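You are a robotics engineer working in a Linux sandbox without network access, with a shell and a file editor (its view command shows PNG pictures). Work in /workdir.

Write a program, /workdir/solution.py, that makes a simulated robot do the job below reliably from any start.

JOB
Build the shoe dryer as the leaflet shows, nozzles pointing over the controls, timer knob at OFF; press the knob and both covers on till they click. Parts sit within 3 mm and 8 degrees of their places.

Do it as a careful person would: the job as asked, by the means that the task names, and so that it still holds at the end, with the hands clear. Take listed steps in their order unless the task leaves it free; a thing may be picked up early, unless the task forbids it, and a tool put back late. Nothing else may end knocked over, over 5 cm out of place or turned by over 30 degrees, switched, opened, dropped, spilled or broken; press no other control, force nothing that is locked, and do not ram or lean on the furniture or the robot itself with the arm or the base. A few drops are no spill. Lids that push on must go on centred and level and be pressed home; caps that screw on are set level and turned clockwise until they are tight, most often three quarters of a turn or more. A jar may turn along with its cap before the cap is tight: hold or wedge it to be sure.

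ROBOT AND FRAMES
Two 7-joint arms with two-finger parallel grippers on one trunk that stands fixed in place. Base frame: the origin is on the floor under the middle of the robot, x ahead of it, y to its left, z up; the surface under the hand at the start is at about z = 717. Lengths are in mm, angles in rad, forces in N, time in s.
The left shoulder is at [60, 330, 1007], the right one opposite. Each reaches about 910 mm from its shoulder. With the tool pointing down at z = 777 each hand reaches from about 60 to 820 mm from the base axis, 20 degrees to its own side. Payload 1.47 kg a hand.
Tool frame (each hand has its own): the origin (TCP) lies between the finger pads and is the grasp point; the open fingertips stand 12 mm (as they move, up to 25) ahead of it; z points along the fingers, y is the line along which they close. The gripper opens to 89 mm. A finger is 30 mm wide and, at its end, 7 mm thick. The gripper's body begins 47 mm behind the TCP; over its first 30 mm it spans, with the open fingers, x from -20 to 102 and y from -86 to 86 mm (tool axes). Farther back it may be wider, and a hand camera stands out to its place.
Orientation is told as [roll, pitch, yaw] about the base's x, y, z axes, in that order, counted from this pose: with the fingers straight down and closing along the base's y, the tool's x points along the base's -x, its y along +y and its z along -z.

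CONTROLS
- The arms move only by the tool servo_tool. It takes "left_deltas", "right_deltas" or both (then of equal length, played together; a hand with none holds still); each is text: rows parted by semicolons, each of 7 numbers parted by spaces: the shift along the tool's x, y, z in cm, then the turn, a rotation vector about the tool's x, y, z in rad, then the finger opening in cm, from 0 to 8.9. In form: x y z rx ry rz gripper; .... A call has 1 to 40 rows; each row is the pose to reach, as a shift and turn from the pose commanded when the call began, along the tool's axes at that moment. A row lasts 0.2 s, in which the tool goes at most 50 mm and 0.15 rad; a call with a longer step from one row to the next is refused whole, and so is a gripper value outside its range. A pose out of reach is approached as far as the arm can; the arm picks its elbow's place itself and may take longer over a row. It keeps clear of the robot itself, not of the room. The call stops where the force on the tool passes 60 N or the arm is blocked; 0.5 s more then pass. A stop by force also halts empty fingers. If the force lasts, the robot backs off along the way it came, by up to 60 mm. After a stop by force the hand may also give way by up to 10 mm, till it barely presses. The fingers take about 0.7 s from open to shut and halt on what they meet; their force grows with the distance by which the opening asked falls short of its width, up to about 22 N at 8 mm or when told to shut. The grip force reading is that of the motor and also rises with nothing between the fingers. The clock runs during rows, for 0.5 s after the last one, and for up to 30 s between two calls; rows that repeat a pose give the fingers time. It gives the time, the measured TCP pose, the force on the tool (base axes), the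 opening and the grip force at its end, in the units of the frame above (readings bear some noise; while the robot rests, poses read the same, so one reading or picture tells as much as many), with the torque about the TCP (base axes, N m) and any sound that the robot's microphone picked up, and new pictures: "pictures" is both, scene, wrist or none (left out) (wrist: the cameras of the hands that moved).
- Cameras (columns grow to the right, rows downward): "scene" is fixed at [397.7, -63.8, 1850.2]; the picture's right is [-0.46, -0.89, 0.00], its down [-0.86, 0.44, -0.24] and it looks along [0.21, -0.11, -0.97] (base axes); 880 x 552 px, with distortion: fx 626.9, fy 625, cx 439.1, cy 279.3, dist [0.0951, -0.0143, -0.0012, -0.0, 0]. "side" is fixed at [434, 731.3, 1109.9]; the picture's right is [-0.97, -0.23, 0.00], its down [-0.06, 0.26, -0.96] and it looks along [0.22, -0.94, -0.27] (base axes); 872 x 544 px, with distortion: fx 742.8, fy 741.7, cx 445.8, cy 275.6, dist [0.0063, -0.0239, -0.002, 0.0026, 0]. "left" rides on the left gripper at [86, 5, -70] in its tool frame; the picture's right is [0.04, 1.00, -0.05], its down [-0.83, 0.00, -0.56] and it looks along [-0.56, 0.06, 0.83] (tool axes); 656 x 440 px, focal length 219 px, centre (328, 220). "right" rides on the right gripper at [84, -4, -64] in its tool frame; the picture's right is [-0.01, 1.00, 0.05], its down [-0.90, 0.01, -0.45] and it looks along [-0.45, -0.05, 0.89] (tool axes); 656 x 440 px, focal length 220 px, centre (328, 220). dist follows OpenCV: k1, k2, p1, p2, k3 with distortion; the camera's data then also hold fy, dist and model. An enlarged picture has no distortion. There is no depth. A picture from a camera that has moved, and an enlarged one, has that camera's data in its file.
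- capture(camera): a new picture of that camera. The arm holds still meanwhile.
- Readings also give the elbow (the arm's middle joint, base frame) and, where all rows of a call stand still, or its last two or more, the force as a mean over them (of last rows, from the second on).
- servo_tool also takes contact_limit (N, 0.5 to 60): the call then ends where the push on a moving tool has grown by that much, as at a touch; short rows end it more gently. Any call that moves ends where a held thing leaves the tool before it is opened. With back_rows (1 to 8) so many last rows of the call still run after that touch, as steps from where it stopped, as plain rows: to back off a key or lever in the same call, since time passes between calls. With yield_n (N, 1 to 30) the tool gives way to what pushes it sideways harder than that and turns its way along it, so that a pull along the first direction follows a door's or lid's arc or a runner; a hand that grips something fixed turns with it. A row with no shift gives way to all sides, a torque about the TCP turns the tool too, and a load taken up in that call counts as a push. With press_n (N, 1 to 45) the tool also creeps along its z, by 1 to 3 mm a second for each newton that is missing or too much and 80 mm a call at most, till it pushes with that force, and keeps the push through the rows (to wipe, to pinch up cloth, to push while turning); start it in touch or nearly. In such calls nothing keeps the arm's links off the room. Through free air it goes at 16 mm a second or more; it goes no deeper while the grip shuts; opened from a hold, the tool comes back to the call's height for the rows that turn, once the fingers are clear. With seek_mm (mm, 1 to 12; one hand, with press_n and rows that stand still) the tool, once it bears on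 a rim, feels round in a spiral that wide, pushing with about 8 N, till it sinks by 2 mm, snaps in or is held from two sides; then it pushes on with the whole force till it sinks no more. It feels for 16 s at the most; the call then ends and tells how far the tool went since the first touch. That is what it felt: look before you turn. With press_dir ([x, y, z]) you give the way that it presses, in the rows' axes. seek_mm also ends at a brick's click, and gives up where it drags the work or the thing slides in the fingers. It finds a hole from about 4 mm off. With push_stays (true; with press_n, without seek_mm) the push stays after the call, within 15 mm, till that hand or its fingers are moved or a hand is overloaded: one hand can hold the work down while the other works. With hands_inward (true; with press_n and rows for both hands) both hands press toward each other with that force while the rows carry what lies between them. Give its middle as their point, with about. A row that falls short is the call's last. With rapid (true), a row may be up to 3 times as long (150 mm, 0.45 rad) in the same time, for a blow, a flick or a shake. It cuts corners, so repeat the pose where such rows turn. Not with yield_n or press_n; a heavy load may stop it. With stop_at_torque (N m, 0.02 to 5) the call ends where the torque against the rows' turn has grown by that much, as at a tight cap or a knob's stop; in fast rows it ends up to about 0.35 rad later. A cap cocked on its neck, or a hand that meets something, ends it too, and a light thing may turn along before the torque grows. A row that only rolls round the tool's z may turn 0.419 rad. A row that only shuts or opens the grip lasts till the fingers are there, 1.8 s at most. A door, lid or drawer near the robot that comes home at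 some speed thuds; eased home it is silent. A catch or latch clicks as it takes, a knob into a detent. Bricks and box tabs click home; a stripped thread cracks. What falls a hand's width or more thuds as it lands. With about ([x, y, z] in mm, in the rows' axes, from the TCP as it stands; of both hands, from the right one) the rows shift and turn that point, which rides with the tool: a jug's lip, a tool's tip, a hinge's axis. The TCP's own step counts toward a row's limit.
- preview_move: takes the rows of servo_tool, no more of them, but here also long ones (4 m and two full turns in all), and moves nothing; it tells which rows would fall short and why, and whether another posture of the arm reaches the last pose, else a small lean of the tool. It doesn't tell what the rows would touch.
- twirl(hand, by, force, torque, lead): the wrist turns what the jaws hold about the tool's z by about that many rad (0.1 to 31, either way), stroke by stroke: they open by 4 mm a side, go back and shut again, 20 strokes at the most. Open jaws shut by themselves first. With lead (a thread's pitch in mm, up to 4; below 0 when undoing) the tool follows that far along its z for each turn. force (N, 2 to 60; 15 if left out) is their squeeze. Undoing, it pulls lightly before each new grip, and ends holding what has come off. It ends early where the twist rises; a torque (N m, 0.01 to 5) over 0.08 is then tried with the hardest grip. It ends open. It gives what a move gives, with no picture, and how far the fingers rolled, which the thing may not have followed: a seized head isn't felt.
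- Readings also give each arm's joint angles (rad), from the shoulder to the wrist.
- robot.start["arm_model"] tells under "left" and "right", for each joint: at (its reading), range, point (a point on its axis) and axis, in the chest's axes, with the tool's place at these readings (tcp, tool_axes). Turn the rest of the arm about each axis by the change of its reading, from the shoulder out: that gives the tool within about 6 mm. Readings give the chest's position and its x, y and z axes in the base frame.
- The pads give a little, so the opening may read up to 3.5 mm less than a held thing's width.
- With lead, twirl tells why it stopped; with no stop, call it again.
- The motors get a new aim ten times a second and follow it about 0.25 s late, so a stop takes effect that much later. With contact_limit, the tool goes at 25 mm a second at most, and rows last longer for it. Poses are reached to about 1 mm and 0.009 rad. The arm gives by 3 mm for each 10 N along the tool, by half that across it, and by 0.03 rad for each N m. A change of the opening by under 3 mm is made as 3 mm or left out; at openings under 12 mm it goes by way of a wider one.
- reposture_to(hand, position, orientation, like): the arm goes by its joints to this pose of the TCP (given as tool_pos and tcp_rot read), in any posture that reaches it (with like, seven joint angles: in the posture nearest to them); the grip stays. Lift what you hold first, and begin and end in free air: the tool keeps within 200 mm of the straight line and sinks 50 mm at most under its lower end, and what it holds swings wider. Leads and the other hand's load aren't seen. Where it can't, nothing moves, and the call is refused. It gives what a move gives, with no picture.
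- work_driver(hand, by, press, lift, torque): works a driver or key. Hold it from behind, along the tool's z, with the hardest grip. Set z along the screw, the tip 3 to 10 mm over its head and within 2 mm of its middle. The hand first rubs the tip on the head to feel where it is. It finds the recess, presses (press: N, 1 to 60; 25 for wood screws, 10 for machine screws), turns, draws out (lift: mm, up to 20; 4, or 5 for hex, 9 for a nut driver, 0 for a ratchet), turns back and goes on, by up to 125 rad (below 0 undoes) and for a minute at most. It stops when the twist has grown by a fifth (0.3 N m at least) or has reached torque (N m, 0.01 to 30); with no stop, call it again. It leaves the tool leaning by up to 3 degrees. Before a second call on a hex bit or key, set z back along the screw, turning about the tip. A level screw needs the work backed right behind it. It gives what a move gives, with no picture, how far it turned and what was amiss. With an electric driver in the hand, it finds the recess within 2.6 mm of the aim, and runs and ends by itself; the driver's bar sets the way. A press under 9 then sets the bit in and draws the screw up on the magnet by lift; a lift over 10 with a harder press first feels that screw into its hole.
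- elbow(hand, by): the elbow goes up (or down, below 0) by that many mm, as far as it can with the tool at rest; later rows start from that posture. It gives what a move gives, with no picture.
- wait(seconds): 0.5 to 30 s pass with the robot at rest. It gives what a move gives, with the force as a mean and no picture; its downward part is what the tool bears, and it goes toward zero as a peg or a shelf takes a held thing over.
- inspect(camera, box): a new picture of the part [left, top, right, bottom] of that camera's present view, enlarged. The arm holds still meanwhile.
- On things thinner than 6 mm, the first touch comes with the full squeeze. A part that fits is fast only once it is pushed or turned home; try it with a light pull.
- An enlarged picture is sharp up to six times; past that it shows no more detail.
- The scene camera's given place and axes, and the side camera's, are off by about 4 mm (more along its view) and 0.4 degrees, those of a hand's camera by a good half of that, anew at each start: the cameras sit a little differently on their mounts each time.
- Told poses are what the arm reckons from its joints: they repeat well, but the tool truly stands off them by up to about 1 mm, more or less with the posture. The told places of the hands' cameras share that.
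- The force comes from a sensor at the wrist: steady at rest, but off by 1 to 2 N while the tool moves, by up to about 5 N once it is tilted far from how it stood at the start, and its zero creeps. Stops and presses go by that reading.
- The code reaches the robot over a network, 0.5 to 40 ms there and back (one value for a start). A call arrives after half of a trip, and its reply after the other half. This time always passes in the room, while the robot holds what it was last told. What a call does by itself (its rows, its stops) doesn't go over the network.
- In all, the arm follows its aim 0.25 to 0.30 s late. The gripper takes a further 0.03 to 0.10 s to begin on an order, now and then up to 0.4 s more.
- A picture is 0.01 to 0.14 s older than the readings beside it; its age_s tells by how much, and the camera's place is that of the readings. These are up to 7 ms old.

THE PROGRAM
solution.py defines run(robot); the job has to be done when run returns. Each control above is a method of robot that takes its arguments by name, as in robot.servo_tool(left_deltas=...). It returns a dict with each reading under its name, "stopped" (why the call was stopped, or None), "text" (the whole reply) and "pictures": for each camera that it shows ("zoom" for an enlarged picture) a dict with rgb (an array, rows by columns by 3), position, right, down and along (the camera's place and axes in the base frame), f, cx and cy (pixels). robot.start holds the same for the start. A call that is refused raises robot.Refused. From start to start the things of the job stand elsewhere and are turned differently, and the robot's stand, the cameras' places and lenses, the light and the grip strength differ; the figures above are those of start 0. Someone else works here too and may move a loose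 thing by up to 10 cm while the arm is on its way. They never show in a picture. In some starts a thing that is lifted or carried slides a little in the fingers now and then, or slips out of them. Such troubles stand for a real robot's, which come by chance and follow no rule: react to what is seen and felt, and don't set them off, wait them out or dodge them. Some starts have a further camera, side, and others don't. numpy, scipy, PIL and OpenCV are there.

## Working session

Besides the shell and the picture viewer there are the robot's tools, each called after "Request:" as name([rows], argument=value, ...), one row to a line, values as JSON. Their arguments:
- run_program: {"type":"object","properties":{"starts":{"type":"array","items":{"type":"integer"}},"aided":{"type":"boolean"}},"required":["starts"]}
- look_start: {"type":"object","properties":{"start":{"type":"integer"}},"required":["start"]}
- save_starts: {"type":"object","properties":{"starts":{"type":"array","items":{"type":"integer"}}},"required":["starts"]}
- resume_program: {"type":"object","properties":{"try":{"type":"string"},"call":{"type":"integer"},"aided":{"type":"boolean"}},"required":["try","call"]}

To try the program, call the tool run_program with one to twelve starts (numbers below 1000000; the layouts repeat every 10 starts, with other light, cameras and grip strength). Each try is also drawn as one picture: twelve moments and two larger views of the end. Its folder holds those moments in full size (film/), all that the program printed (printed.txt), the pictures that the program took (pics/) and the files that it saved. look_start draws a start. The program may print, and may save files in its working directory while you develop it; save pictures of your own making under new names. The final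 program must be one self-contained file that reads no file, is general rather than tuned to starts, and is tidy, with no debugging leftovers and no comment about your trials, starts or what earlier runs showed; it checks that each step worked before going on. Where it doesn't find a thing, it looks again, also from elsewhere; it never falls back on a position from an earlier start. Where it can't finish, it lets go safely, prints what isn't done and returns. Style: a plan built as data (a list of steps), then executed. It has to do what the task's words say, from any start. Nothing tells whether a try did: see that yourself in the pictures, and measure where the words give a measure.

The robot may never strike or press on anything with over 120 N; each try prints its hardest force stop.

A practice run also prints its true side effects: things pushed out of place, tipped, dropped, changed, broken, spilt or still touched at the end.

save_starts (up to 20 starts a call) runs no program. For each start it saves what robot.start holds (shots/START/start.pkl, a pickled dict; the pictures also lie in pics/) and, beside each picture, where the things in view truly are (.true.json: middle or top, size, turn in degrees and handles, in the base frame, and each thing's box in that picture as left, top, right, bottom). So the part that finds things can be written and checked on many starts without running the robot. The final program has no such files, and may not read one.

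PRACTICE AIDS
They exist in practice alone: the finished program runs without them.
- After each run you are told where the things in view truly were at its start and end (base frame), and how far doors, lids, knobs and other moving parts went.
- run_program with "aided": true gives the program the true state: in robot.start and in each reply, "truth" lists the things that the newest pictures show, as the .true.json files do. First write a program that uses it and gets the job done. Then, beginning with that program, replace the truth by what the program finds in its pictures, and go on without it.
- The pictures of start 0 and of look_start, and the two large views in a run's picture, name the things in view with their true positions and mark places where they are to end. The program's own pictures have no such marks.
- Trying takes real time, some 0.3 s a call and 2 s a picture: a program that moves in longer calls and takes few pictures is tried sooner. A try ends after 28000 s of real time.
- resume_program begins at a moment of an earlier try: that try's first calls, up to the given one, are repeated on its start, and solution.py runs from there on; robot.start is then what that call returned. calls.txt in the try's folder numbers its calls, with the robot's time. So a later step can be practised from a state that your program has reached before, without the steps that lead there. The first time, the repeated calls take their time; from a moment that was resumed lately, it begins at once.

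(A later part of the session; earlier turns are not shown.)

```bash
cd /workdir && cat src/a_geom.py src/b_shape.py src/c_kit.py src/i_steps.py
```

```text
"""Builds the shoe dryer with two arms, from pictures and touch alone."""
import contextlib
import copy
import functools
import itertools
from dataclasses import dataclass, field

import cv2
import numpy as np
from scipy import ndimage, sparse
from scipy.optimize import least_squares
from scipy.spatial import ConvexHull, cKDTree
from scipy.spatial.transform import Rotation

# ======================================================================================
# Poses and cameras. Lengths are in mm; a pose is a 4 x 4 matrix.
# ======================================================================================

X, Y, Z = np.eye(3)
HANDS = ("left", "right")
TOOL_DOWN = np.diag([-1.0, 1.0, -1.0])


class Trouble(Exception):
    """A step did not work out."""


def unit(v):
    v = np.asarray(v, float)
    return v / np.maximum(np.linalg.norm(v, axis=-1, keepdims=True), 1e-12)


def length(v):
    return np.linalg.norm(v, axis=-1)


def rot(vector):
    return Rotation.from_rotvec(vector).as_matrix()


def rotvec(matrix):
    return Rotation.from_matrix(matrix).as_rotvec()


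def pose(position=(0, 0, 0), rotation=None):
    T = np.eye(4)
    T[:3, 3] = position
    if rotation is not None:
        T[:3, :3] = rotation
    return T


def spin(angle):
    return pose(rotation=rot(Z * angle))


def inv(T):
    return np.linalg.inv(T)


def apply(T, points):
    return np.asarray(points) @ T[:3, :3].T + T[:3, 3]


def shifted(T, by):
    T = T.copy()
    T[..., :3, 3] += by
    return T


def turned(T, vector, about):
    """T turned by a rotation vector about a point, both in T's outer frame."""
    R = rot(vector)
    return pose(about - R @ about, R) @ T


def gap(A, B):
    """Distance and angle between two poses."""
    return length(A[:3, 3] - B[:3, 3]), length(rotvec(A[:3, :3].T @ B[:3, :3]))


def heading(v):
    return np.arctan2(v[1], v[0])


def wrap(angle, period=2 * np.pi):
    return (angle + period / 2) % period - period / 2


def swing(a, b):
    """The shortest rotation vector that takes direction a to direction b."""
    axis = np.cross(a, b)
    angle = np.arctan2(length(axis), np.dot(a, b))
    if length(axis) < 1e-9:
        axis = np.cross(a, X if abs(a[0]) < 0.9 else Y)
    return unit(axis) * angle


class View:
    """A picture without distortion, and the camera that took it."""

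    def __init__(self, picture, correction=None):
        rgb = np.ascontiguousarray(np.maximum(picture["rgb"], 1) * picture.get("covered", 1), dtype=np.uint8)
        self.f = float(picture["f"])
        self.centre = np.array([picture["cx"], picture["cy"]], float) - 0.5
        if picture.get("dist") is not None:
            ideal = np.array([[self.f, 0, self.centre[0]], [0, self.f, self.centre[1]], [0, 0, 1]])
            real = ideal.copy()
            real[1, 1] = picture.get("fy", self.f)
            rgb = cv2.undistort(rgb, real, np.array(picture["dist"], float), None, ideal)
        self.rgb = rgb
        self.size = np.array(rgb.shape[1::-1])
        u, _, vt = np.linalg.svd(np.column_stack([picture["right"], picture["down"], picture["along"]]))
        self.told = pose(picture["position"], u @ vt)
        self.correct(np.eye(4) if correction is None else correction)

    def correct(self, correction):
        self.pose = self.told @ correction
        self.eye = self.pose[:3, 3]

    def local(self, points):
        return (np.asarray(points) - self.eye) @ self.pose[:3, :3]

    def project(self, points):
        p = self.local(points)
        return p[..., :2] / np.maximum(p[..., 2:], 1.0) * self.f + self.centre

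    def rays(self, pixels):
        p = (np.asarray(pixels, float) - self.centre) / self.f
        return unit(np.concatenate([p, np.ones(p.shape[:-1] + (1,))], -1) @ self.pose[:3, :3].T)

    def on_level(self, pixels, z):
        """Where the rays of these pixels meet the level plane at height z."""
        d = self.rays(pixels)
        return self.eye + d * ((z - self.eye[2]) / np.minimum(d[..., 2:], -1e-6))

    def shows(self, pixels, margin=0):
        return np.all((pixels >= margin) & (pixels <= self.size - 1 - margin), axis=-1)


# ======================================================================================
# Shapes: triangle meshes with the lines that a camera sees of them
# ======================================================================================

def circle(diameter, z, x=0.0, y=0.0):
    a = (np.arange(32) + 0.5) * np.pi / 16
    r = 0.5015 * diameter
    return np.column_stack([x + r * np.cos(a), y + r * np.sin(a), np.full(32, z)])


def oblong(width, depth, z, corner=0.0, x=0.0, y=0.0, per_corner=1):
    """A rectangle, counter-clockwise, with so many points on each rounded corner."""
    points = []
    for k, (sx, sy) in enumerate([(1, 1), (-1, 1), (-1, -1), (1, -1)]):
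        for a in (k + np.linspace(0, 1, per_corner)) * np.pi / 2:
            points.append([x + sx * (width / 2 - corner) + corner * np.cos(a),
                           y + sy * (depth / 2 - corner) + corner * np.sin(a), z])
    return np.array(points)


def loft(rings, bored=False):
    """The skin over rings, from the outer foot upward. Bored: the last joins the first."""
    n, m = len(rings[0]), len(rings)
    faces = []
    for k in range(m if bored else m - 1):
        for i in range(n):
            low, high, j = k * n, (k + 1) % m * n, (i + 1) % n
            faces += [(low + i, low + j, high + j), (low + i, high + j, high + i)]
    if not bored:
        top = (m - 1) * n
        for i in range(1, n - 1):
            faces += [(0, i + 1, i), (top, top + i, top + i + 1)]
    return np.vstack(rings), np.array(faces)


def hull(points):
    points = np.asarray(points, float)
    skin = ConvexHull(points)
    faces = skin.simplices.copy()
    a, b, c = points[faces].transpose(1, 0, 2)
    inward = np.sum(np.cross(b - a, c - a) * skin.equations[:, :3], 1) < 0
    faces[inward] = faces[inward, ::-1]
    return points, faces


def topped(rings, points):
    """A loft whose last ring carries the hull of itself and these points."""
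    n = len(rings[-1])
    lower, lower_faces = loft(rings)
    upper, upper_faces = hull(np.vstack([rings[-1], points]))
    shared = len(lower) - n
    faces = [lower_faces[lower_faces.min(1) < shared], upper_faces[upper_faces.max(1) >= n] + shared]
    return np.vstack([lower[:shared], upper]), np.vstack(faces)


def box(low, high):
    return hull(list(itertools.product(*zip(low, high))))


def thin_out(points, spacing):
    """Indices of one point in each cell of a grid."""
    return np.sort(np.unique(np.floor(points / spacing + 0.5), axis=0, return_index=True)[1])


class Shape:
    """Solids, and marks on them: (ring, shade), with shade -1 for dark inside, 1 for light."""

    def __init__(self, solids, marks=(), spacing=1.6):
        starts = np.cumsum([0] + [len(v) for v, _ in solids] + [len(r) for r, _ in marks])
        self.vertices = np.vstack([v for v, _ in solids] + [r for r, _ in marks])
        faces = np.vstack([f + start for (_, f), start in zip(solids, starts)])
        self.triangles = self.vertices[faces]
        a, b, c = self.triangles.transpose(1, 0, 2)
        self.areas = length(np.cross(b - a, c - a)) / 2
        self.normals = unit(np.cross(b - a, c - a))
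        self.middle = (self.vertices.min(0) + self.vertices.max(0)) / 2
        self.radius = length(self.vertices - self.middle).max()
        self.corners = self.vertices[ConvexHull(self.vertices).vertices]
        self.spacing = spacing
        if spacing:
            volumes = np.linalg.det(self.triangles)
            self.weight_at = volumes @ self.triangles.sum(1) / 4 / volumes.sum()
            self._sample_lines(faces, marks, starts[len(solids):])
            self.skin, self.skin_normals = self.scatter(4.0)
            rim = np.vstack([self.corners, self.points])
            self.cloud = np.vstack([rim[thin_out(rim, 2.5)], self.skin])

    def _sample_lines(self, faces, marks, starts):
        owner = {(f[k], f[(k + 1) % 3]): n for n, f in enumerate(faces.tolist()) for k in range(3)}
        lines = []
        for (i, j), n in owner.items():
            if i < j and (j, i) in owner:
                left, right = self.normals[n], self.normals[owner[j, i]]
                if left @ right < 0.9999:
                    lines.append((i, j, left, right, 0))
        for (ring, shade), start in zip(marks, starts):
            normal = unit(np.cross(ring, np.roll(ring, -1, 0)).sum(0))
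            lines += [(start + i, start + (i + 1) % len(ring), normal, normal, shade) for i in range(len(ring))]
        first, last, left, right, shade = map(np.array, zip(*lines))
        span = self.vertices[last] - self.vertices[first]
        counts = np.floor(length(span) / self.spacing + 0.6).astype(int)
        line = np.repeat(np.arange(len(lines)), counts)
        along = np.concatenate([(np.arange(n) + 0.5) / max(n, 1) for n in counts])
        self.points = self.vertices[first[line]] + along[:, None] * span[line]
        self.tangents = unit(span[line])
        self.left, self.right, self.shade = left[line], right[line], shade[line]
        self.sharp = np.sum(self.left * self.right, 1) < 0.55
        self.ends = first[line], last[line], along  #DEV

    def scatter(self, spacing):
        """Points all over the skin, in no order, and the normals there."""
        dice = np.random.default_rng(0)
        face = dice.choice(len(self.areas), int(8 * self.areas.sum() / spacing ** 2), p=self.areas / self.areas.sum())
        points = np.einsum("nk,nkd->nd", dice.dirichlet([1, 1, 1], len(face)), self.triangles[face])
        keep = thin_out(points, spacing)
        return points[keep], self.normals[face[keep]]

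    def hides(self, eye, points):
        """Which points lie behind this shape as seen from the eye; all in its own frame."""
        sight = points - eye
        distance = length(sight)
        middle = self.middle - eye
        reach = np.clip(sight @ middle / distance, 0, distance)
        near = length(sight * (reach / distance)[:, None] - middle) < self.radius
        hidden = np.zeros(len(points), bool)
        if near.any():
            a, b, c = (self.triangles - eye).transpose(1, 0, 2)
            volume = np.sum(a * np.cross(b, c), 1)
            front = volume < -1e-3
            a, b, c, volume = a[front], b[front], c[front], volume[front, None]
            u, v, w = (sight[near] @ (np.cross(p, q) / volume).T for p, q in ((b, c), (c, a), (a, b)))
            behind = u + v + w > 1 + 1.2 / distance[near, None]
            hidden[near] = (behind & (u >= 0) & (v >= 0) & (w >= 0)).any(1)
        return hidden

    def lines_seen(self, eye):
        """Indices of the line points in sight of the eye, and how much each is to be trusted."""
        sight = unit(eye - self.points)
        left, right = np.sum(sight * self.left, 1), np.sum(sight * self.right, 1)
        outline = left * right < 0
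        facing = np.minimum(left, right)
        trust = np.where(self.shade != 0, 1.0 * (facing > 0.25), outline + 0.4 * (self.sharp & (facing > 0.05)))
        index = np.flatnonzero(trust)
        index = index[~self.hides(eye, self.points[index])]
        return index, trust[index]


# ======================================================================================
# The kit. Sizes are those of a kit of scale 1; the scale is measured on the dryer's base.
# A part's origin is the middle of its foot; the base's is the middle of its top face,
# with x along the row of spigots and y from the controls toward the spigots.
# ======================================================================================

BASE_SIZE, BASE_HEIGHT = np.array([289.1, 144.4]), 45.7
BOARD_THICKNESS = 8.0
SPIGOTS = [(k * 71.35, 35.8) for k in (-1.5, -0.5, 0.5, 1.5)]
SPIGOT_HEIGHT, HOLDER_HEIGHT = 24.1, 14.8
WELL, POCKET, SHAFT = (0.0, -36.6), (86.65, -36.55), (-86.7, -36.55)
WELL_WIDTH, WELL_DEPTH, POCKET_DEPTH = 44.4, 30.2, 10.0
CUP_FLOOR, FILTER_PLUG, NOZZLE_PLUG = 2.9, 2.6, 15.7
TUBE_LENGTH = {"short tube": 76.7, "long tube": 134.6}
BALL = unit([v for v in itertools.product((-1, 0, 1), repeat=3) if any(v)])


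def rounded(width, depth, z, corner):
    return oblong(width, depth, z, corner, per_corner=3)


def spigot(width, depth, height, x=0.0, y=0.0):
    steps = [(0, 0), (0, height - 3.4), (2.8, height)]
    return loft([oblong(width - less, depth - less, z, 0, x, y) for less, z in steps])


def lathed(profile, at=(0, 0), bored=False):
    return loft([circle(diameter, z, *at) for diameter, z in profile], bored)


def base_form():
    body = loft([oblong(*BASE_SIZE, z, 11.7, per_corner=8) for z in (-42.4, -0.1)]
                + [circle(WELL_WIDTH, z, *WELL) for z in (0, -WELL_DEPTH)])
    shaft = lathed([(5.6, 0), (5.6, 8), (3.6, 10)], SHAFT)
    spindle = lathed([(5, -WELL_DEPTH), (5, -12), (3, -10)], WELL)
    marks = [(oblong(15.3, 9.5, SPIGOT_HEIGHT + 0.1, 0, *at), -1) for at in SPIGOTS]
    marks.append((oblong(35.7, 24.1, 0, 0, *POCKET), -1))
    return [body, shaft, spindle] + [spigot(23.3, 17.4, SPIGOT_HEIGHT, *at) for at in SPIGOTS], marks


def fan_form():
    wheel = lathed([(40.5, 0), (40.5, 1.9), (13.6, 1.9), (13.6, 26), (5.4, 26), (5.4, 0)], bored=True)
    blades = [loft([apply(spin(k * np.pi / 6), oblong(11.2, 1.1, z, 0, 13.6, 3.84)) for z in (1.9, 12.5)])
              for k in range(12)]
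    return [wheel] + blades, []


def cedar_form():
    steps = [(1.4, 0), (0, 1.9), (0, 20.5), (3.5, 22.2)]
    return [loft([oblong(34.5 - less, 23 - less, z) for less, z in steps])], []


def filter_form():
    body = lathed([(41, 0), (43.5, FILTER_PLUG), (48.2, FILTER_PLUG), (48.2, 13.2), (45.8, 14.4)])
    return [body], [(circle(40.5, 14.4), 1)]


def knob_form():
    body = lathed([(6, 9), (6, 0), (30.6, 0), (30.6, 10.9), (28.9, 16.4), (27.4, 17.3)])
    return [body], [(oblong(2.6, 11.6, 17.7, 0, 0, 7.7), 1)]


def intake_form():
    body = lathed([(49, 12.5), (49, 0), (54.9, 0), (54.9, 16.3), (53.3, 17.4)])
    rings = [(circle(11.54 + 10.58 * k + 2.64 * side, 17.5), -side) for k in range(4) for side in (-1, 1)]
    return [body], rings


def lid_form():
    steps = [(35.3, 23.8, 13), (35.3, 23.8, 0), (41.3, 29.8, 0), (41.3, 29.8, 16.4), (40.2, 28.7, 17)]
    return [loft([oblong(*step) for step in steps])], [(oblong(2.4, 19.35, 17.1, 0, 6.75 * k), -1) for k in range(-2, 3)]


def cup_form():
    wall = [circle(*step) for step in [(53.9, 0), (53.9, 12.5), (48.9, 12.5), (48.9, CUP_FLOOR)]]
    hole = [oblong(24 + more, 18.2 + more, z, 0.05, per_corner=8) for more, z in [(0, CUP_FLOOR), (2.4, 0)]]
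    return [loft(wall + hole, bored=True)], []


def tube_form(height):
    steps = [(28.9, 23, 0, 2.6), (28.9, 23, height, 2.6), (24, 18.2, height, 0.05), (24, 18.2, 0, 0.05)]
    return [loft([rounded(*step) for step in steps], bored=True)], []


def nozzle_form():
    neck = [(20.5, 14.6, 0, 0.05), (23.3, 17.5, 2.9, 0.05), (23.3, 17.5, NOZZLE_PLUG, 0.05),
            (25.9, 20.2, NOZZLE_PLUG, 1), (28.9, 23.2, 18, 3.4), (28.9, 23.2, 34.5, 3.4)]
    head = [(14.8, 6, 47), (17.2, -14.2, 63.9), (17.5, -33.7, 65.6), (14, -34.2, 71.1), (12.1, -46.4, 73.8)]
    points = np.vstack([[side * x, y, z] + 1.9 * BALL for x, y, z in head for side in (1, -1)])
    slits = [(oblong(3.15, 8.2, 75.3, 0, 5.78 * k, -44.1), -1) for k in (-1.5, -0.5, 0.5, 1.5)]
    return [topped([rounded(*step) for step in neck], points)], slits


def holder_form():
    steps = [(40.3, 34.2, 0), (40.3, 34.2, HOLDER_HEIGHT), (24.1, 18.2, HOLDER_HEIGHT), (24.1, 18.2, 0)]
    return [loft([oblong(*step) for step in steps], bored=True)], []


@dataclass
class Grip:
    """Two parallel faces to pinch: the closing axis, their distance, and their extent across and in z."""
    axis: np.ndarray
    width: float
    across: tuple
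    height: tuple


@dataclass(eq=False)
class Kind:
    name: str
    colour: str
    form: tuple
    turns: int                                  # like positions in a full turn about z
    usual: list                                 # own directions that commonly point down
    unusual: list = field(default_factory=list)
    grips: list = field(default_factory=list)
    is_round: bool = False                      # gripped alike from all sides

    def scaled(self, scale):
        solids, marks = self.form
        self.scale = scale
        self.shape = Shape([(v * scale, f) for v, f in solids], [(r * scale, s) for r, s in marks],
                           spacing=2.5 if self.name == "base" else 1.6)
        self.rests = [self._rest(down) for down in self.usual + self.unusual]
        return self

    def _rest(self, down):
        """The pose, on the plane z = 0 and centred on the origin, of lying with about this side down."""
        shape, down = self.shape, unit(down)
        if abs(down).max() < 1:
            facets = ConvexHull(shape.corners - shape.weight_at).equations
            feet = -facets[:, 3:] * facets[:, :3]
            stable = facets[(feet @ facets[:, :3].T + facets[:, 3]).max(1) < 0.01, :3]
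            down = stable[np.argmax(stable @ down)]
        return self.grounded(rot(swing(down, -Z)))

    def grounded(self, rotation):
        T = pose(rotation=rotation)
        return shifted(T, -np.r_[apply(T, self.shape.middle)[:2], apply(T, self.shape.corners)[:, 2].min()])


def tube_kind(name):
    top = TUBE_LENGTH[name]
    spans = [(top - 24, top), (top - 44, top - 20), (20, 44), (0, 24)]
    grips = [grip for span in spans for grip in (Grip(X, 28.9, (-9, 9), span), Grip(Y, 23, (-12, 12), span))]
    return Kind(name, "grey", tube_form(top), 2, [-Z], [X, Y], grips)


def make_kinds(scale):
    kinds = [
        Kind("base", "white", base_form(), 1, [-Z]),
        Kind("drip cup", "blue", cup_form(), 2, [-Z], [Z, X, Y], [Grip(X, 53.9, (0, 0), (0, 12.5))], True),
        Kind("air filter", "green", filter_form(), 24, [-Z], [Z, X], [Grip(X, 48.2, (0, 0), (2.6, 13.2))], True),
        Kind("nozzle", "red", nozzle_form(), 1, [-Z, (0, -0.87, -0.5), (1, 0, -0.1), (-1, 0, -0.1)],
             [(0, 1, 0.2), (0, 0.64, 0.77)],
             [Grip(X, 38.6, (-33.7, -14.2), (64.7, 64.7)), Grip(X, 28.9, (-8, 8), (18, 34.5)),
              Grip(Y, 23.2, (-11, 11), (18, 34.5))]),
        Kind("fan wheel", "red", fan_form(), 12, [-Z], [(0.7, 0, 0.7), (1, 0, 0.1)],
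             [Grip(X, 13.6, (0, 0), (13.5, 26)), Grip(X, 40.5, (0, 0), (0, 6))], True),
        Kind("intake cover", "grey", intake_form(), 24, [-Z], [Z, X], [Grip(X, 54.9, (0, 0), (0, 16.3))], True),
        Kind("cedar cover", "grey", lid_form(), 2, [-Z], [Z, X, Y],
             [Grip(X, 41.3, (-14, 14), (0, 16.4)), Grip(Y, 29.8, (-20, 20), (0, 16.4))]),
        tube_kind("long tube"),
        tube_kind("short tube"),
        Kind("cedar block", "red", cedar_form(), 2, [-Z], [Z, X, Y],
             [Grip(X, 34.5, (-11, 11), (2, 20.5)), Grip(Y, 23, (-17, 17), (2, 20.5))]),
        Kind("timer knob", "black", knob_form(), 1, [-Z], [Z, X], [Grip(X, 30.6, (0, 0), (0, 12))], True),
        Kind("holder", "wood", holder_form(), 2, [-Z]),
        Kind("peg", "wood", ([spigot(22, 16.2, 13.5)], []), 2, [-Z]),
    ]
    return {kind.name: kind.scaled(scale) for kind in kinds}


@dataclass(eq=False)
class Thing:
    kind: Kind
    pose: np.ndarray = None     # None while its place is not known
    fitted: bool = False
    support: float = 1.0        # how well the pictures bear the pose out
    failed_grasps: list = field(default_factory=list)

    @property
    def middle(self):
        return apply(self.pose, self.kind.shape.middle)

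    @property
    def body(self):
        return self.kind.shape, self.pose

    @property
    def corners(self):
        return apply(self.pose, self.kind.shape.corners)


# ======================================================================================
# The leaflet's steps
# ======================================================================================

@dataclass(eq=False)
class Step:
    picture: int            # the leaflet's number; steps of one picture may be done in any order
    part: str
    place: tuple            # of the part's foot, in the base's frame
    depth: float            # how far it goes into or over what takes it
    clicks: bool = False
    thing: Thing = None     # the part that sits there

    @property
    def done(self):
        return self.thing is not None and self.thing.fitted

    def seat(self, base):
        return base.pose @ pose(np.multiply(self.place, base.kind.scale))


def leaflet_steps():
    tubes = list(zip(["long tube", "long tube", "short tube", "short tube"], SPIGOTS))
    lowest_first = [tubes[k] for k in (2, 3, 1, 0)]
    return [
        Step(2, "cedar block", (*POCKET, -POCKET_DEPTH), POCKET_DEPTH),
        Step(2, "fan wheel", (*WELL, -WELL_DEPTH), WELL_DEPTH),
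        Step(3, "air filter", (*WELL, -FILTER_PLUG), FILTER_PLUG),
        Step(4, "timer knob", (*SHAFT, 0), 10, clicks=True),
        Step(4, "cedar cover", (*POCKET, 0), 13, clicks=True),
        Step(4, "intake cover", (*WELL, 0), 12, clicks=True),
        *(Step(5, "drip cup", (*at, 0), SPIGOT_HEIGHT) for at in (SPIGOTS[k] for k in (2, 1, 3, 0))),
        *(Step(6, name, (*at, CUP_FLOOR), SPIGOT_HEIGHT - CUP_FLOOR) for name, at in lowest_first),
        *(Step(7, "nozzle", (*at, CUP_FLOOR + TUBE_LENGTH[name] - NOZZLE_PLUG), NOZZLE_PLUG) for name, at in lowest_first),
    ]
```

```bash
cd /workdir && cat src/h_room.py src/k_eyes.py
```

```text
# ======================================================================================
# What stands where, and the ways between
# ======================================================================================

class Bench:
    """What is known of the work place."""

    def __init__(self, arms, board):
        self.arms, self.board = arms, board
        self.things, self.base = [], None
        self.screens = []                       # (shape, pose) of what hides parts but is none
        self.clutter = np.zeros((0, 3))         # points on things that are no part of the job
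        self.open_ends = np.zeros(2, bool)      # whether the room was seen to go on beyond each end of the board
        self.phantoms = []                      # (kind, place) where a closer look showed nothing
        (long, wide), ahead = board.half, board.pose
        self.unexplored = [Slab(ahead @ pose(place), np.array(half)) for *place, half in [
            (0, 0, 170, (long + 300, wide + 60)), (0, wide + 230, 300, (long + 300, 200)),
            (long + 170, 0, 320, (150, wide + 20)), (-long - 170, 0, 320, (150, wide + 20))]]

    @property
    def table(self):
        return self.board.z - BOARD_THICKNESS

    @property
    def deck(self):
        return Slab(self.base.pose, BASE_SIZE * self.base.kind.scale / 2)

    def laid(self, shape, T, eye):
        """From a rest on the board's plane to the true one on the same line of sight.

        That may be on the base, on the table, or tipped over the board's edge.
        """
        middle, corners = apply(T, shape.middle), apply(T, shape.corners)
        if self.deck.beyond(middle).max() < 0:
            T = shifted(T, Z * (self.deck.z - self.board.z))
        elif (beyond := self.board.beyond(middle)).max() > 0:
            outward = self.board.pose[:3, beyond.argmax()]
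            outward = outward * np.sign(outward @ (middle - self.board.pose[:3, 3]))
            edge = np.r_[middle[:2], self.board.z] - beyond.max() * outward
            foot = (corners[corners[:, 2] < self.board.z + 1] - edge) @ outward
            tipped = turned(T, np.cross(Z, outward) * BOARD_THICKNESS / max(foot.max(), 15), edge)
            T = tipped if foot.min() < -1 else shifted(T, -Z * BOARD_THICKNESS)
        now = apply(T, shape.middle)
        return shifted(T, eye + (middle - eye) * (now - eye)[2] / (middle - eye)[2] - now)

    def above_floor(self, points):
        """How far points are from the table, the board and the base's body."""
        free = np.minimum(points[..., 2] - self.table, self.board.distance(points))
        if self.base:
            scale = self.base.kind.scale
            in_well = scale * WELL_WIDTH / 2 - length(apply(inv(self.base.pose), points)[..., :2] - np.multiply(WELL, scale))
            free = np.minimum(free, np.maximum(self.deck.distance(points), in_well))
        return free

    def known(self, but=()):
        return [thing for thing in self.things if thing.pose is not None and thing not in but]

    def bodies(self, but=()):
        return [thing.body for thing in self.known(but)]

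    def loose(self):
        return [thing for thing in self.things if thing.kind.grips and not thing.fitted]

    def has_room_for(self, kind, T):
        middle = apply(T, kind.shape.middle)
        if any(kind is other and length(middle - place) < 12 for other, place in self.phantoms):
            return False
        if not kind.grips and (self.board.beyond(middle).max() > -10 or any(
                length((thing.middle - middle)[:2]) < 18 for thing in self.known() if thing.kind.name != "nozzle")):
            return False
        return all(overlap((kind.shape, T), body) < 0.25 for body in self.bodies())

    def note_leaflet(self, points):
        """The largest upright sheet among these points hides what its pictures would be taken for."""
        along = apply(inv(self.board.pose), points)[:, 0]
        self.open_ends = np.array([np.sum(sign * along > self.board.half[0] + 600) > 300 for sign in (-1, 1)])
        clusters = clusters_of(self.raised(points))
        if clusters and np.ptp((sheet := sheet_among(max(clusters, key=len)))[:, 2]) > 150:
            self.screens = [(Shape([hull(sheet)], spacing=0), np.eye(4))]

    def raised(self, points):
        height, beyond = points[:, 2] - self.table, self.board.beyond(points).max(1)
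        points = points[(height > np.where(beyond > 15, 16, 40)) & (height < 500) & (beyond < 400)]
        return points[thin_out(points, 4.0)]

    def note_clutter(self, points):
        """What stands up from the table and is no known thing has to be kept clear of, down to the table."""
        points = self.raised(points)
        known = cKDTree(np.vstack([apply(T, shape.cloud) for shape, T in self.bodies()]))
        skins = []
        for cluster in clusters_of(points[known.query(points)[0] > 16], reach=20, least=40):
            solid = Shape([hull(np.vstack([cluster, cluster * [1, 1, 0] + Z * self.table]))], spacing=0)
            skins.append(solid.scatter(10.0)[0])
            log('clutter', len(cluster), apply(inv(self.board.pose), cluster).min(0).round(), apply(inv(self.board.pose), cluster).max(0).round())  #DEV
        self.clutter, self.unexplored = np.vstack([np.zeros((0, 3)), *skins]), []


class Room:
    """What one arm has to keep clear of."""

    def __init__(self, bench, arm, but=()):
        self.bench, self.arm = bench, arm
        points = np.vstack([np.zeros((0, 3))] + [apply(T, shape.cloud) for shape, T in bench.bodies(but)])
        other = next(a for a in bench.arms if a is not arm)
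        centres, radii = other.balls(other.home[None], 30)
        clouds = [(points[bench.above_floor(points) > 1], 0), (bench.clutter, 12), (centres[0, radii > 10], 55)]
        self.trees = [(cKDTree(cloud, balanced_tree=False), margin) for cloud, margin in clouds if len(cloud)]
        self.along = bench.board.pose[:3, 0]
        centres, radii = arm.balls(arm.home[None], 30)
        free = [(centres[0] @ self.along, radii + 30), (bench.board.corners() @ self.along, 150)]
        free += [(thing.middle @ self.along, 85) for thing in bench.known()]
        self.walls = np.array([min(np.min(at - room) for at, room in free), max(np.max(at + room) for at, room in free)])
        self.walls += bench.open_ends * [-200, 200]

    def clearance(self, centres, radii, enough=14.0):
        """The free space round each ball, up to enough; the floor is left out."""
        radii = np.broadcast_to(radii, centres.shape[:-1])
        along = centres @ self.along
        free = np.min([along - self.walls[0], self.walls[1] - along,
                       *(slab.distance(centres) for slab in self.bench.unexplored)], 0)
        for tree, margin in self.trees:
            near = length(np.clip(centres, tree.mins, tree.maxes) - centres) < radii + margin + enough
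            for group in (near & (radii <= 15), near & (radii > 15)):
                if group.any():
                    found = tree.query(centres[group], distance_upper_bound=radii[group].max() + margin + enough)[0]
                    free[group] = np.minimum(free[group], found - margin)
        return np.minimum(free - radii, enough)

    def freedom(self, poses, opening, load=None):
        """The least free space round the hand at each pose. The load is points in the tool frame."""
        centres, radii = self.arm.balls(poses, opening)
        if load is not None:
            carried = np.einsum("nij,pj->npi", poses[:, :3, :3], load) + poses[:, None, :3, 3]
            centres, radii = np.hstack([centres, carried]), np.r_[radii, np.ones(len(load))]
        return np.minimum(self.clearance(centres, radii), self.bench.above_floor(centres) - radii).min(1)

    def route(self, start, goal, opening, load=None):
        """Tool poses along a low, clear way; None if there is none."""
        ends = np.array([start[:3, 3], goal[:3, 3]])
        inward = unit((self.arm.shoulder - ends) * [1, 1, 0])
        spare = np.maximum(length((ends - self.arm.shoulder)[:, :2]) - 560, 0)
        at_ends = np.minimum(self.freedom(np.array([start, goal]), opening, load), 3) - 4
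        detours = sorted(itertools.product((0, 25, 50, 80, 115, 155, 200, 260), (0, 35, 80, 140, 220)),
                         key=lambda detour: detour[0] + 0.7 * detour[1])
        tight = None
        for rise, pull in detours:
            stops = [start, *(shifted(end, way * min(pull, most) + Z * max(0, ends[:, 2].min() + rise - end[2, 3]))
                              for end, way, most in zip((start, goal), inward, spare)), goal]
            for laps in (0, 1, -1):
                legs = [leg for leg in zip(stops, stops[1:], (0, 2 * np.pi * laps, 0))
                        if leg[0] is stops[1] or gap(*leg[:2])[0] > 0.01]
                poses = np.vstack([stroke(A, B, 14, 0.1, extra) for A, B, extra in legs])
                if np.isinf(self.arm.strain(poses, leeway=1.0)[2:]).any():
                    continue
                needed = np.min(at_ends + 0.25 * length(poses[:, None, :3, 3] - ends), 1)
                for part in (slice(1, None, 4), slice(None)):
                    free = self.freedom(poses[part], opening, load)
                    margin = free[free < needed[part]].min(initial=np.inf)
                    if margin < (12 if tight else 4):
                        break
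                else:
                    tight = [T for A, B, extra in legs for T in stroke(A, B, extra_yaw=extra)]
                    if margin >= 12:
                        return tight
                break
        return tight

    def viewpoints(self, target, distances, sight, opening, bonus):
        """Free tool poses from which the hand's camera sees the target, the best first.

        The sight is the line of sight in the tool frame; the bonus rates lines of sight and rotations.
        """
        arm = self.arm
        azimuth = heading(target - arm.shoulder)
        leans = [np.zeros(3)] + [-angle * rot(Z * (azimuth + aside))[:, 1]
                                 for angle in (0.3, 0.6, 0.85) for aside in (-1.6, -0.8, 0, 0.8, 1.6)]
        turns = np.array([rot(lean) @ rot(Z * yaw) @ TOOL_DOWN for lean in leans for yaw in np.arange(12) * np.pi / 6])
        away = np.repeat(distances, len(turns))
        poses = np.tile(np.eye(4), (len(away), 1, 1))
        poses[:, :3, :3] = turns = np.tile(turns, (len(distances), 1, 1))
        sights = turns @ sight
        poses[:, :3, 3] = target - away[:, None] * sights - turns @ arm.mount[:3, 3]
        cost = arm.strain(poses) + away / 150 + 0.3 * np.abs(arm.posture(poses)["roll"]) - bonus(sights, turns)
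        bodies = [(shape, inv(T)) for shape, T in self.bench.bodies() if length(apply(T, shape.middle) - target) > 20]
        for k in np.argsort(cost)[:np.isfinite(cost).sum()]:
            eye, near = target - away[k] * sights[k], target - 15 * sights[k]
            if self.freedom(poses[k:k + 1], opening)[0] >= 13 and not any(
                    shape.hides(apply(back, eye), apply(back, [near]))[0] for shape, back in bodies):
                yield poses[k]


def travel(bench, arm, goal, opening=None):
    """Takes the tool to the goal by a clear way, with the other arm at rest."""
    if goal is not arm.home:
        rest(bench, [other for other in bench.arms if other is not arm])
    cloud = arm.load and arm.load.kind.shape.cloud
    load = apply(arm.load_pose, cloud[thin_out(cloud, 6.0)]) if arm.load else None
    way = Room(bench, arm, (arm.load,)).route(arm.aim, goal, arm.opening if opening is None else opening, load)
    if stop := arm.follow(way + way[-1:], opening) if way else "there is no clear way":
        raise Trouble(f"the {arm.side} hand did not get there: {stop}")


def rest(bench, arms):
    for arm in arms:
        if gap(arm.pose, arm.home)[0] > 15:
            travel(bench, arm, arm.home, 30)
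            arm.raise_elbow()


# ======================================================================================
# Keeping track of where things are
# ======================================================================================

TOLD_TABLE_HEIGHT = 717.0
CONTENTS = {"nozzle": 4, "drip cup": 4, "air filter": 1, "fan wheel": 1, "intake cover": 1, "long tube": 2,
            "short tube": 2, "cedar cover": 1, "cedar block": 1, "timer knob": 1, "holder": 4, "peg": 4}
SIGHT, HIGH_SIGHT = unit([-0.5, 0, 1]), unit([-0.25, 0, 1])     # lines of sight in the tool frame


class Eyes:
    """Takes the pictures, and keeps the bench true to them."""

    def __init__(self, robot, arms):
        self.robot, self.arms = robot, arms
        self.correction, self.palette = np.eye(4), None
        self.overview = Photo(take_picture(robot, "scene", None))
        self.bench = Bench(arms, find_board(self.overview, TOLD_TABLE_HEIGHT + BOARD_THICKNESS))

    def from_scene(self, region):
        picture = mosaic(self.robot, "scene", self.overview, region.corners(), 3)
        return Photo(picture, self.correction, palette=self.palette)

    def region(self, centre, half):
        return Slab(pose([*centre[:2], self.bench.board.z], self.bench.board.pose[:3, :3]), np.ones(2) * half)

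    @property
    def everywhere(self):
        return Slab(self.bench.board.pose, self.bench.board.half + [180, 120])

    def go_and_see(self, arm, target, distances, bonus, sight=SIGHT):
        room = Room(self.bench, arm)
        for T in itertools.islice(room.viewpoints(target, distances, sight, 0, bonus), 5):
            if room.route(arm.aim, T, 0):
                travel(self.bench, arm, T, 0)
                return True
        return False

    # ---- the first look round

    def survey(self):
        """Measures the base, the cameras and the kit's scale; finds the parts and what stands round them."""
        bench, shape = self.bench, Shape(*base_form(), spacing=2.5)
        guess = find_base(self.overview, bench.board, shape)
        views, rounds = [], []
        for arm in self.arms:
            views += [(arm.side, photo) for photo in self.views_of_base(arm, guess[:3, 3])]
            rounds += [(arm.side, photos) for photos in self.views_round_board(arm)]
        rest(bench, self.arms)
        self.overview = Photo(take_picture(self.robot, "scene", None))
        whole = self.from_scene(self.everywhere)
        views += [(side, photos[0]) for side, photos in rounds] + [("scene", whole.crop(apply(guess, shape.corners), 50))]
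        sightings = [(camera, photo, locate_base(photo, shape, guess)) for camera, photo in views]
        log('sightings', [(c[0], round(float(f.support), 2)) for c, _, f in sightings])  #DEV
        sightings = [sighting for sighting in sightings if sighting[2].support > 0.72 or sighting[0] == "scene"]
        if len(sightings) < 3:
            raise Trouble("the hands' cameras do not show the base")
        base_pose, scale, corrections = calibrate(sightings, guess)

        self.correction = corrections["scene"]
        for photo in (self.overview, whole):
            photo.correct(self.correction)
        for side, photo in views + [(side, photo) for side, photos in rounds for photo in photos]:
            photo.correct(corrections.setdefault(side, np.eye(4)))
        kinds = make_kinds(scale)
        bench.board = find_board(self.overview, base_pose[2, 3] - scale * BASE_HEIGHT)
        bench.base = Thing(kinds["base"], base_pose)
        bench.things = [bench.base] + [Thing(kinds[name]) for name, count in CONTENTS.items() for _ in range(count)]
        self.palette = whole.palette = Palette([whole], bench.deck, bench.board)
        for arm in self.arms:
            own = [photo for side, photo in views if side == arm.side] or [whole]
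            arm.correction, arm.palette = corrections[arm.side], Palette(own, bench.deck, bench.board)

        points = np.vstack([np.zeros((0, 3))] + [edge_points(photos[0], photos[1:]) for _, photos in rounds])
        bench.note_leaflet(points)
        keep('survey', self, whole, points)  #DEV
        find_missing(bench, [whole], self.everywhere, bench.things)
        bench.note_clutter(points)
        snap('survey', [from_above(whole, self.everywhere, 0.8)], bench.bodies(), bench.bodies())  #DEV

    def views_of_base(self, arm, target):
        turns = []

        def novelty(sights, rotations):
            apart = [np.minimum(length(rotvec(rotations @ R.T)), 1.5) + 2 * np.minimum(length(sights - R @ SIGHT), 0.6)
                     for R in turns]
            return 3 * np.min(apart, 0) if turns else 0

        while len(turns) < 3 and self.go_and_see(arm, target, [240, 280, 330, 390], novelty):
            turns.append(arm.pose[:3, :3])
            yield arm.photo()

    def views_round_board(self, arm):
        """Groups of four photos of the board's ends and of its far side, each taken a little apart."""
        board = self.bench.board
        for side, far in [(-1, 0), (0, 1), (1, 0)]:
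            target = apply(board.pose, [side * (board.half[0] + 60), far * board.half[1], 110])
            wanted = unit(board.pose[:3, :3] @ [0.55 * side, 0.6, -1])
            if arm is min(self.arms, key=lambda a: length(a.shoulder - target)) and self.go_and_see(
                    arm, target, [420, 490, 570], lambda sights, _: -5 * length(sights - wanted), HIGH_SIGHT):
                first, back = arm.aim, unit((arm.shoulder - arm.aim[:3, 3]) * [1, 1, 0])
                inward = np.cross(Z, back) * np.sign(np.cross(Z, back) @ (board.pose - first)[:3, 3])
                photos = [arm.photo()]
                for offset in (60 * back, 60 * back + 60 * inward, 15 * back + 60 * inward):
                    travel(self.bench, arm, shifted(first, offset))
                    photos.append(arm.photo())
                yield photos[2:] + photos[:2]

    # ---- from above

    def review(self):
        """With the arms at rest, looks closely at all that has changed since the last time."""
        bench = self.bench
        rest(bench, self.arms)
        before, self.overview = self.overview, Photo(take_picture(self.robot, "scene", None), self.correction)
        change = np.log((self.overview.blurred(1.1) + 15) / (before.blurred(1.1) + 15))
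        inside = outline_mask(self.overview, self.everywhere.corners())
        changed = (np.abs(change - np.median(change[inside], 0)).max(2) > 0.11) & inside
        count, labels = cv2.connectedComponents(cv2.dilate(changed.astype(np.uint8), disc(31)))
        places = []
        for patch in (changed & (labels == label) for label in range(1, count)):
            if patch.sum() > 12:
                points = apply(inv(bench.board.pose), self.overview.on_level(pixels_of(patch), bench.board.z))
                middle = apply(bench.board.pose, (points.min(0) + points.max(0)) / 2)
                region = self.region(middle, np.ptp(points[:, :2], axis=0) / 2 + 60)
                places.append((self.from_scene(region), region))
                for thing in bench.known():
                    if thing.kind.grips and patch[silhouette(self.overview, *thing.body)].mean() > 0.05:
                        self.check_from_above(thing, places[-1][0])
        for photo, region in places:
            find_missing(bench, [photo], region, bench.things)
            snap('review', [photo], bench.bodies(), bench.bodies())  #DEV

    def check_from_above(self, thing, photo):
        fit = fit_part(thing.kind, thing.pose, [photo], self.bench.bodies((thing,)), rest_spring(lift=1, tilt=4))
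        log('  review', thing.kind.name, thing.fitted, fit.support, fit.seen, (fit.pose - thing.pose)[:3, 3])  #DEV
        if fit.seen < 3 * thing.kind.shape.radius:
            return
        if fit.support < (0.3 if thing.fitted else 0.55):
            thing.pose, thing.fitted = None, False
        elif not thing.fitted and np.dot(gap(fit.pose, thing.pose), (1, 20)) > 3:
            thing.pose, thing.support = fit.pose, fit.support

    def search_for(self, things):
        """Looks all over for things whose place is not known: from above, then with the hands' cameras."""
        bench = self.bench
        rest(bench, self.arms)
        find_missing(bench, [self.from_scene(self.everywhere)], self.everywhere, things)
        for along, across in itertools.product((-1, -0.5, 0, 0.5, 1), (-0.6, 0.6)):
            if any(thing.pose is not None for thing in things):
                break
            target = apply(bench.board.pose, [*bench.board.half * (along, across), 20])
            arm = min(self.arms, key=lambda a: length(a.shoulder - target))
            region = self.region(target, 150)
            if self.go_and_see(arm, target, [300, 360, 420], lambda sights, _: -4 * sights[:, 2], HIGH_SIGHT):
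                find_missing(bench, [arm.photo(region.corners())], region, things)
        bench.phantoms.clear()

    # ---- from the hand

    def look_closely(self, arm, thing):
        """Brings the pose of a loose thing up to date from the hand's camera."""
        bench, kind, middle = self.bench, thing.kind, thing.middle
        photos = [arm.photo(thing.corners, 30)]
        fit = fit_part(kind, thing.pose, photos, bench.bodies((thing,)), rest_spring(lift=2, tilt=5))
        log('  close', kind.name, fit.support, fit.seen, fit.doubt, (fit.pose - thing.pose)[:3, 3], show(fit.pose), snap('close', photos, [(kind.shape, fit.pose)], bench.bodies((thing,))), vs_truth(arm, kind, fit.pose))  #DEV
        thing.pose = None
        if fit.support < 0.75:
            find_missing(bench, photos, self.region(middle, 50 + 2 * kind.shape.radius), [thing])
        if fit.support > 0.55 and (thing.pose is None or fit.support > thing.support - 0.03):
            thing.pose, thing.support = fit.pose, fit.support
        if thing.pose is None:
            bench.phantoms.append((kind, middle))
            raise Trouble(f"the {kind.name} is not where it was seen")

    def look_in_hand(self, arm, more_photos=()):
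        """Brings the pose of what the hand holds up to date."""
        thing = arm.load
        photos, others = [arm.photo(thing.corners, 12), *more_photos], self.bench.bodies((thing,))
        pads, axes = apply(arm.pose, Z * (fingertips(arm.opening) - 6)), arm.pose[:3, :3]
        stiffness = spring((3, 1, 3), (2, 6, 2), axes)
        best = fit_part(thing.kind, thing.pose, photos, others, stiffness, (3, 2, 1.5, 1, 0.7))
        slips = [(axes @ (np.array(way) * size), np.zeros(3)) for size in (0.2, -0.2, 0.45, -0.45) for way in (Y, X)]
        slips += [(np.zeros(3), axes @ (np.array(way) * size)) for size in (7, -7) for way in (Z, X)]
        for turn, shift in slips:
            if best.support < 0.72:
                start = shifted(turned(thing.pose, turn, pads), shift)
                fit = fit_part(thing.kind, start, photos, others, stiffness / 9, (6, 4, 3, 2, 1.5, 1, 0.7))
                best = fit if fit.support > best.support + 0.03 else best
        log('  in hand', thing.kind.name, best.support, best.seen, best.doubt, (best.pose - thing.pose)[:3, 3] @ axes, np.degrees(rotvec(best.pose[:3, :3] @ thing.pose[:3, :3].T) @ axes), snap('hand', photos[:1], [(thing.kind.shape, best.pose)], others), vs_truth(arm, thing.kind, best.pose))  #DEV
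        if best.support > 0.4:
            thing.pose = best.pose
            arm.hold(thing)

    def seat_as_seen(self, arm, spot):
        """The spot's pose as this hand's camera shows it now, and the photos."""
        if spot.host is None:
            return spot.pose, []
        photos = [arm.photo(spot.pose[None, :3, 3] + Z * spot.depth, 50), arm.photo()]
        fit = fit_shape(*spot.host.body, photos, spring((1.5, 1.5, 1), (0.4, 0.4, 1)),
                        self.bench.bodies((spot.host,)), (3, 2, 1.5, 1, 0.7))
        seat = fit.pose @ inv(spot.host.pose) @ spot.pose
        log('  seat', spot.host.kind.name, fit.support, fit.seen, fit.doubt, (seat - spot.pose)[:3, 3], np.degrees(rotvec(seat[:3, :3] @ spot.pose[:3, :3].T)), snap('seat', photos[:1], [(spot.host.kind.shape, fit.pose)], self.bench.bodies((spot.host,))))  #DEV
        if fit.support < 0.35 and fit.seen > 60:
            raise Trouble(f"the {spot.host.kind.name} is not where it was seen")
        return seat, photos

    def misfit(self, arm, thing, spot):
        """How a part that was let go lies off its seat: aside, above, and in its angle."""
        seat, photos = self.seat_as_seen(arm, spot)
        seat, others = shifted(seat, -Z * spot.short), self.bench.bodies((thing,))
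        photos[1] = arm.photo(thing.corners, 15)
        fit = max((fit_part(thing.kind, T, photos, others, spring((0.7, 0.7, 5), (2, 2, 6)), (3, 2, 1.5, 1, 0.7))
                   for T in (seat, thing.pose)), key=lambda fit: fit.support)
        off = inv(seat) @ fit.pose
        turn = rotvec(off[:3, :3]) * [1, 1, thing.kind.turns <= 2]
        shift = (fit.pose - seat)[:3, 3]
        log('  misfit', thing.kind.name, fit.support, fit.seen, shift, np.degrees(turn), snap('fitted', photos[1:], [(thing.kind.shape, fit.pose)], others), vs_truth(arm, thing.kind, fit.pose))  #DEV
        if fit.support < 0.35 and fit.seen > 60:
            thing.pose = None
            raise Trouble(f"the {thing.kind.name} is not in its seat")
        thing.pose = shifted(spot.pose, -Z * spot.short) @ off
        return length(shift[:2]), shift[2], length(turn)
```

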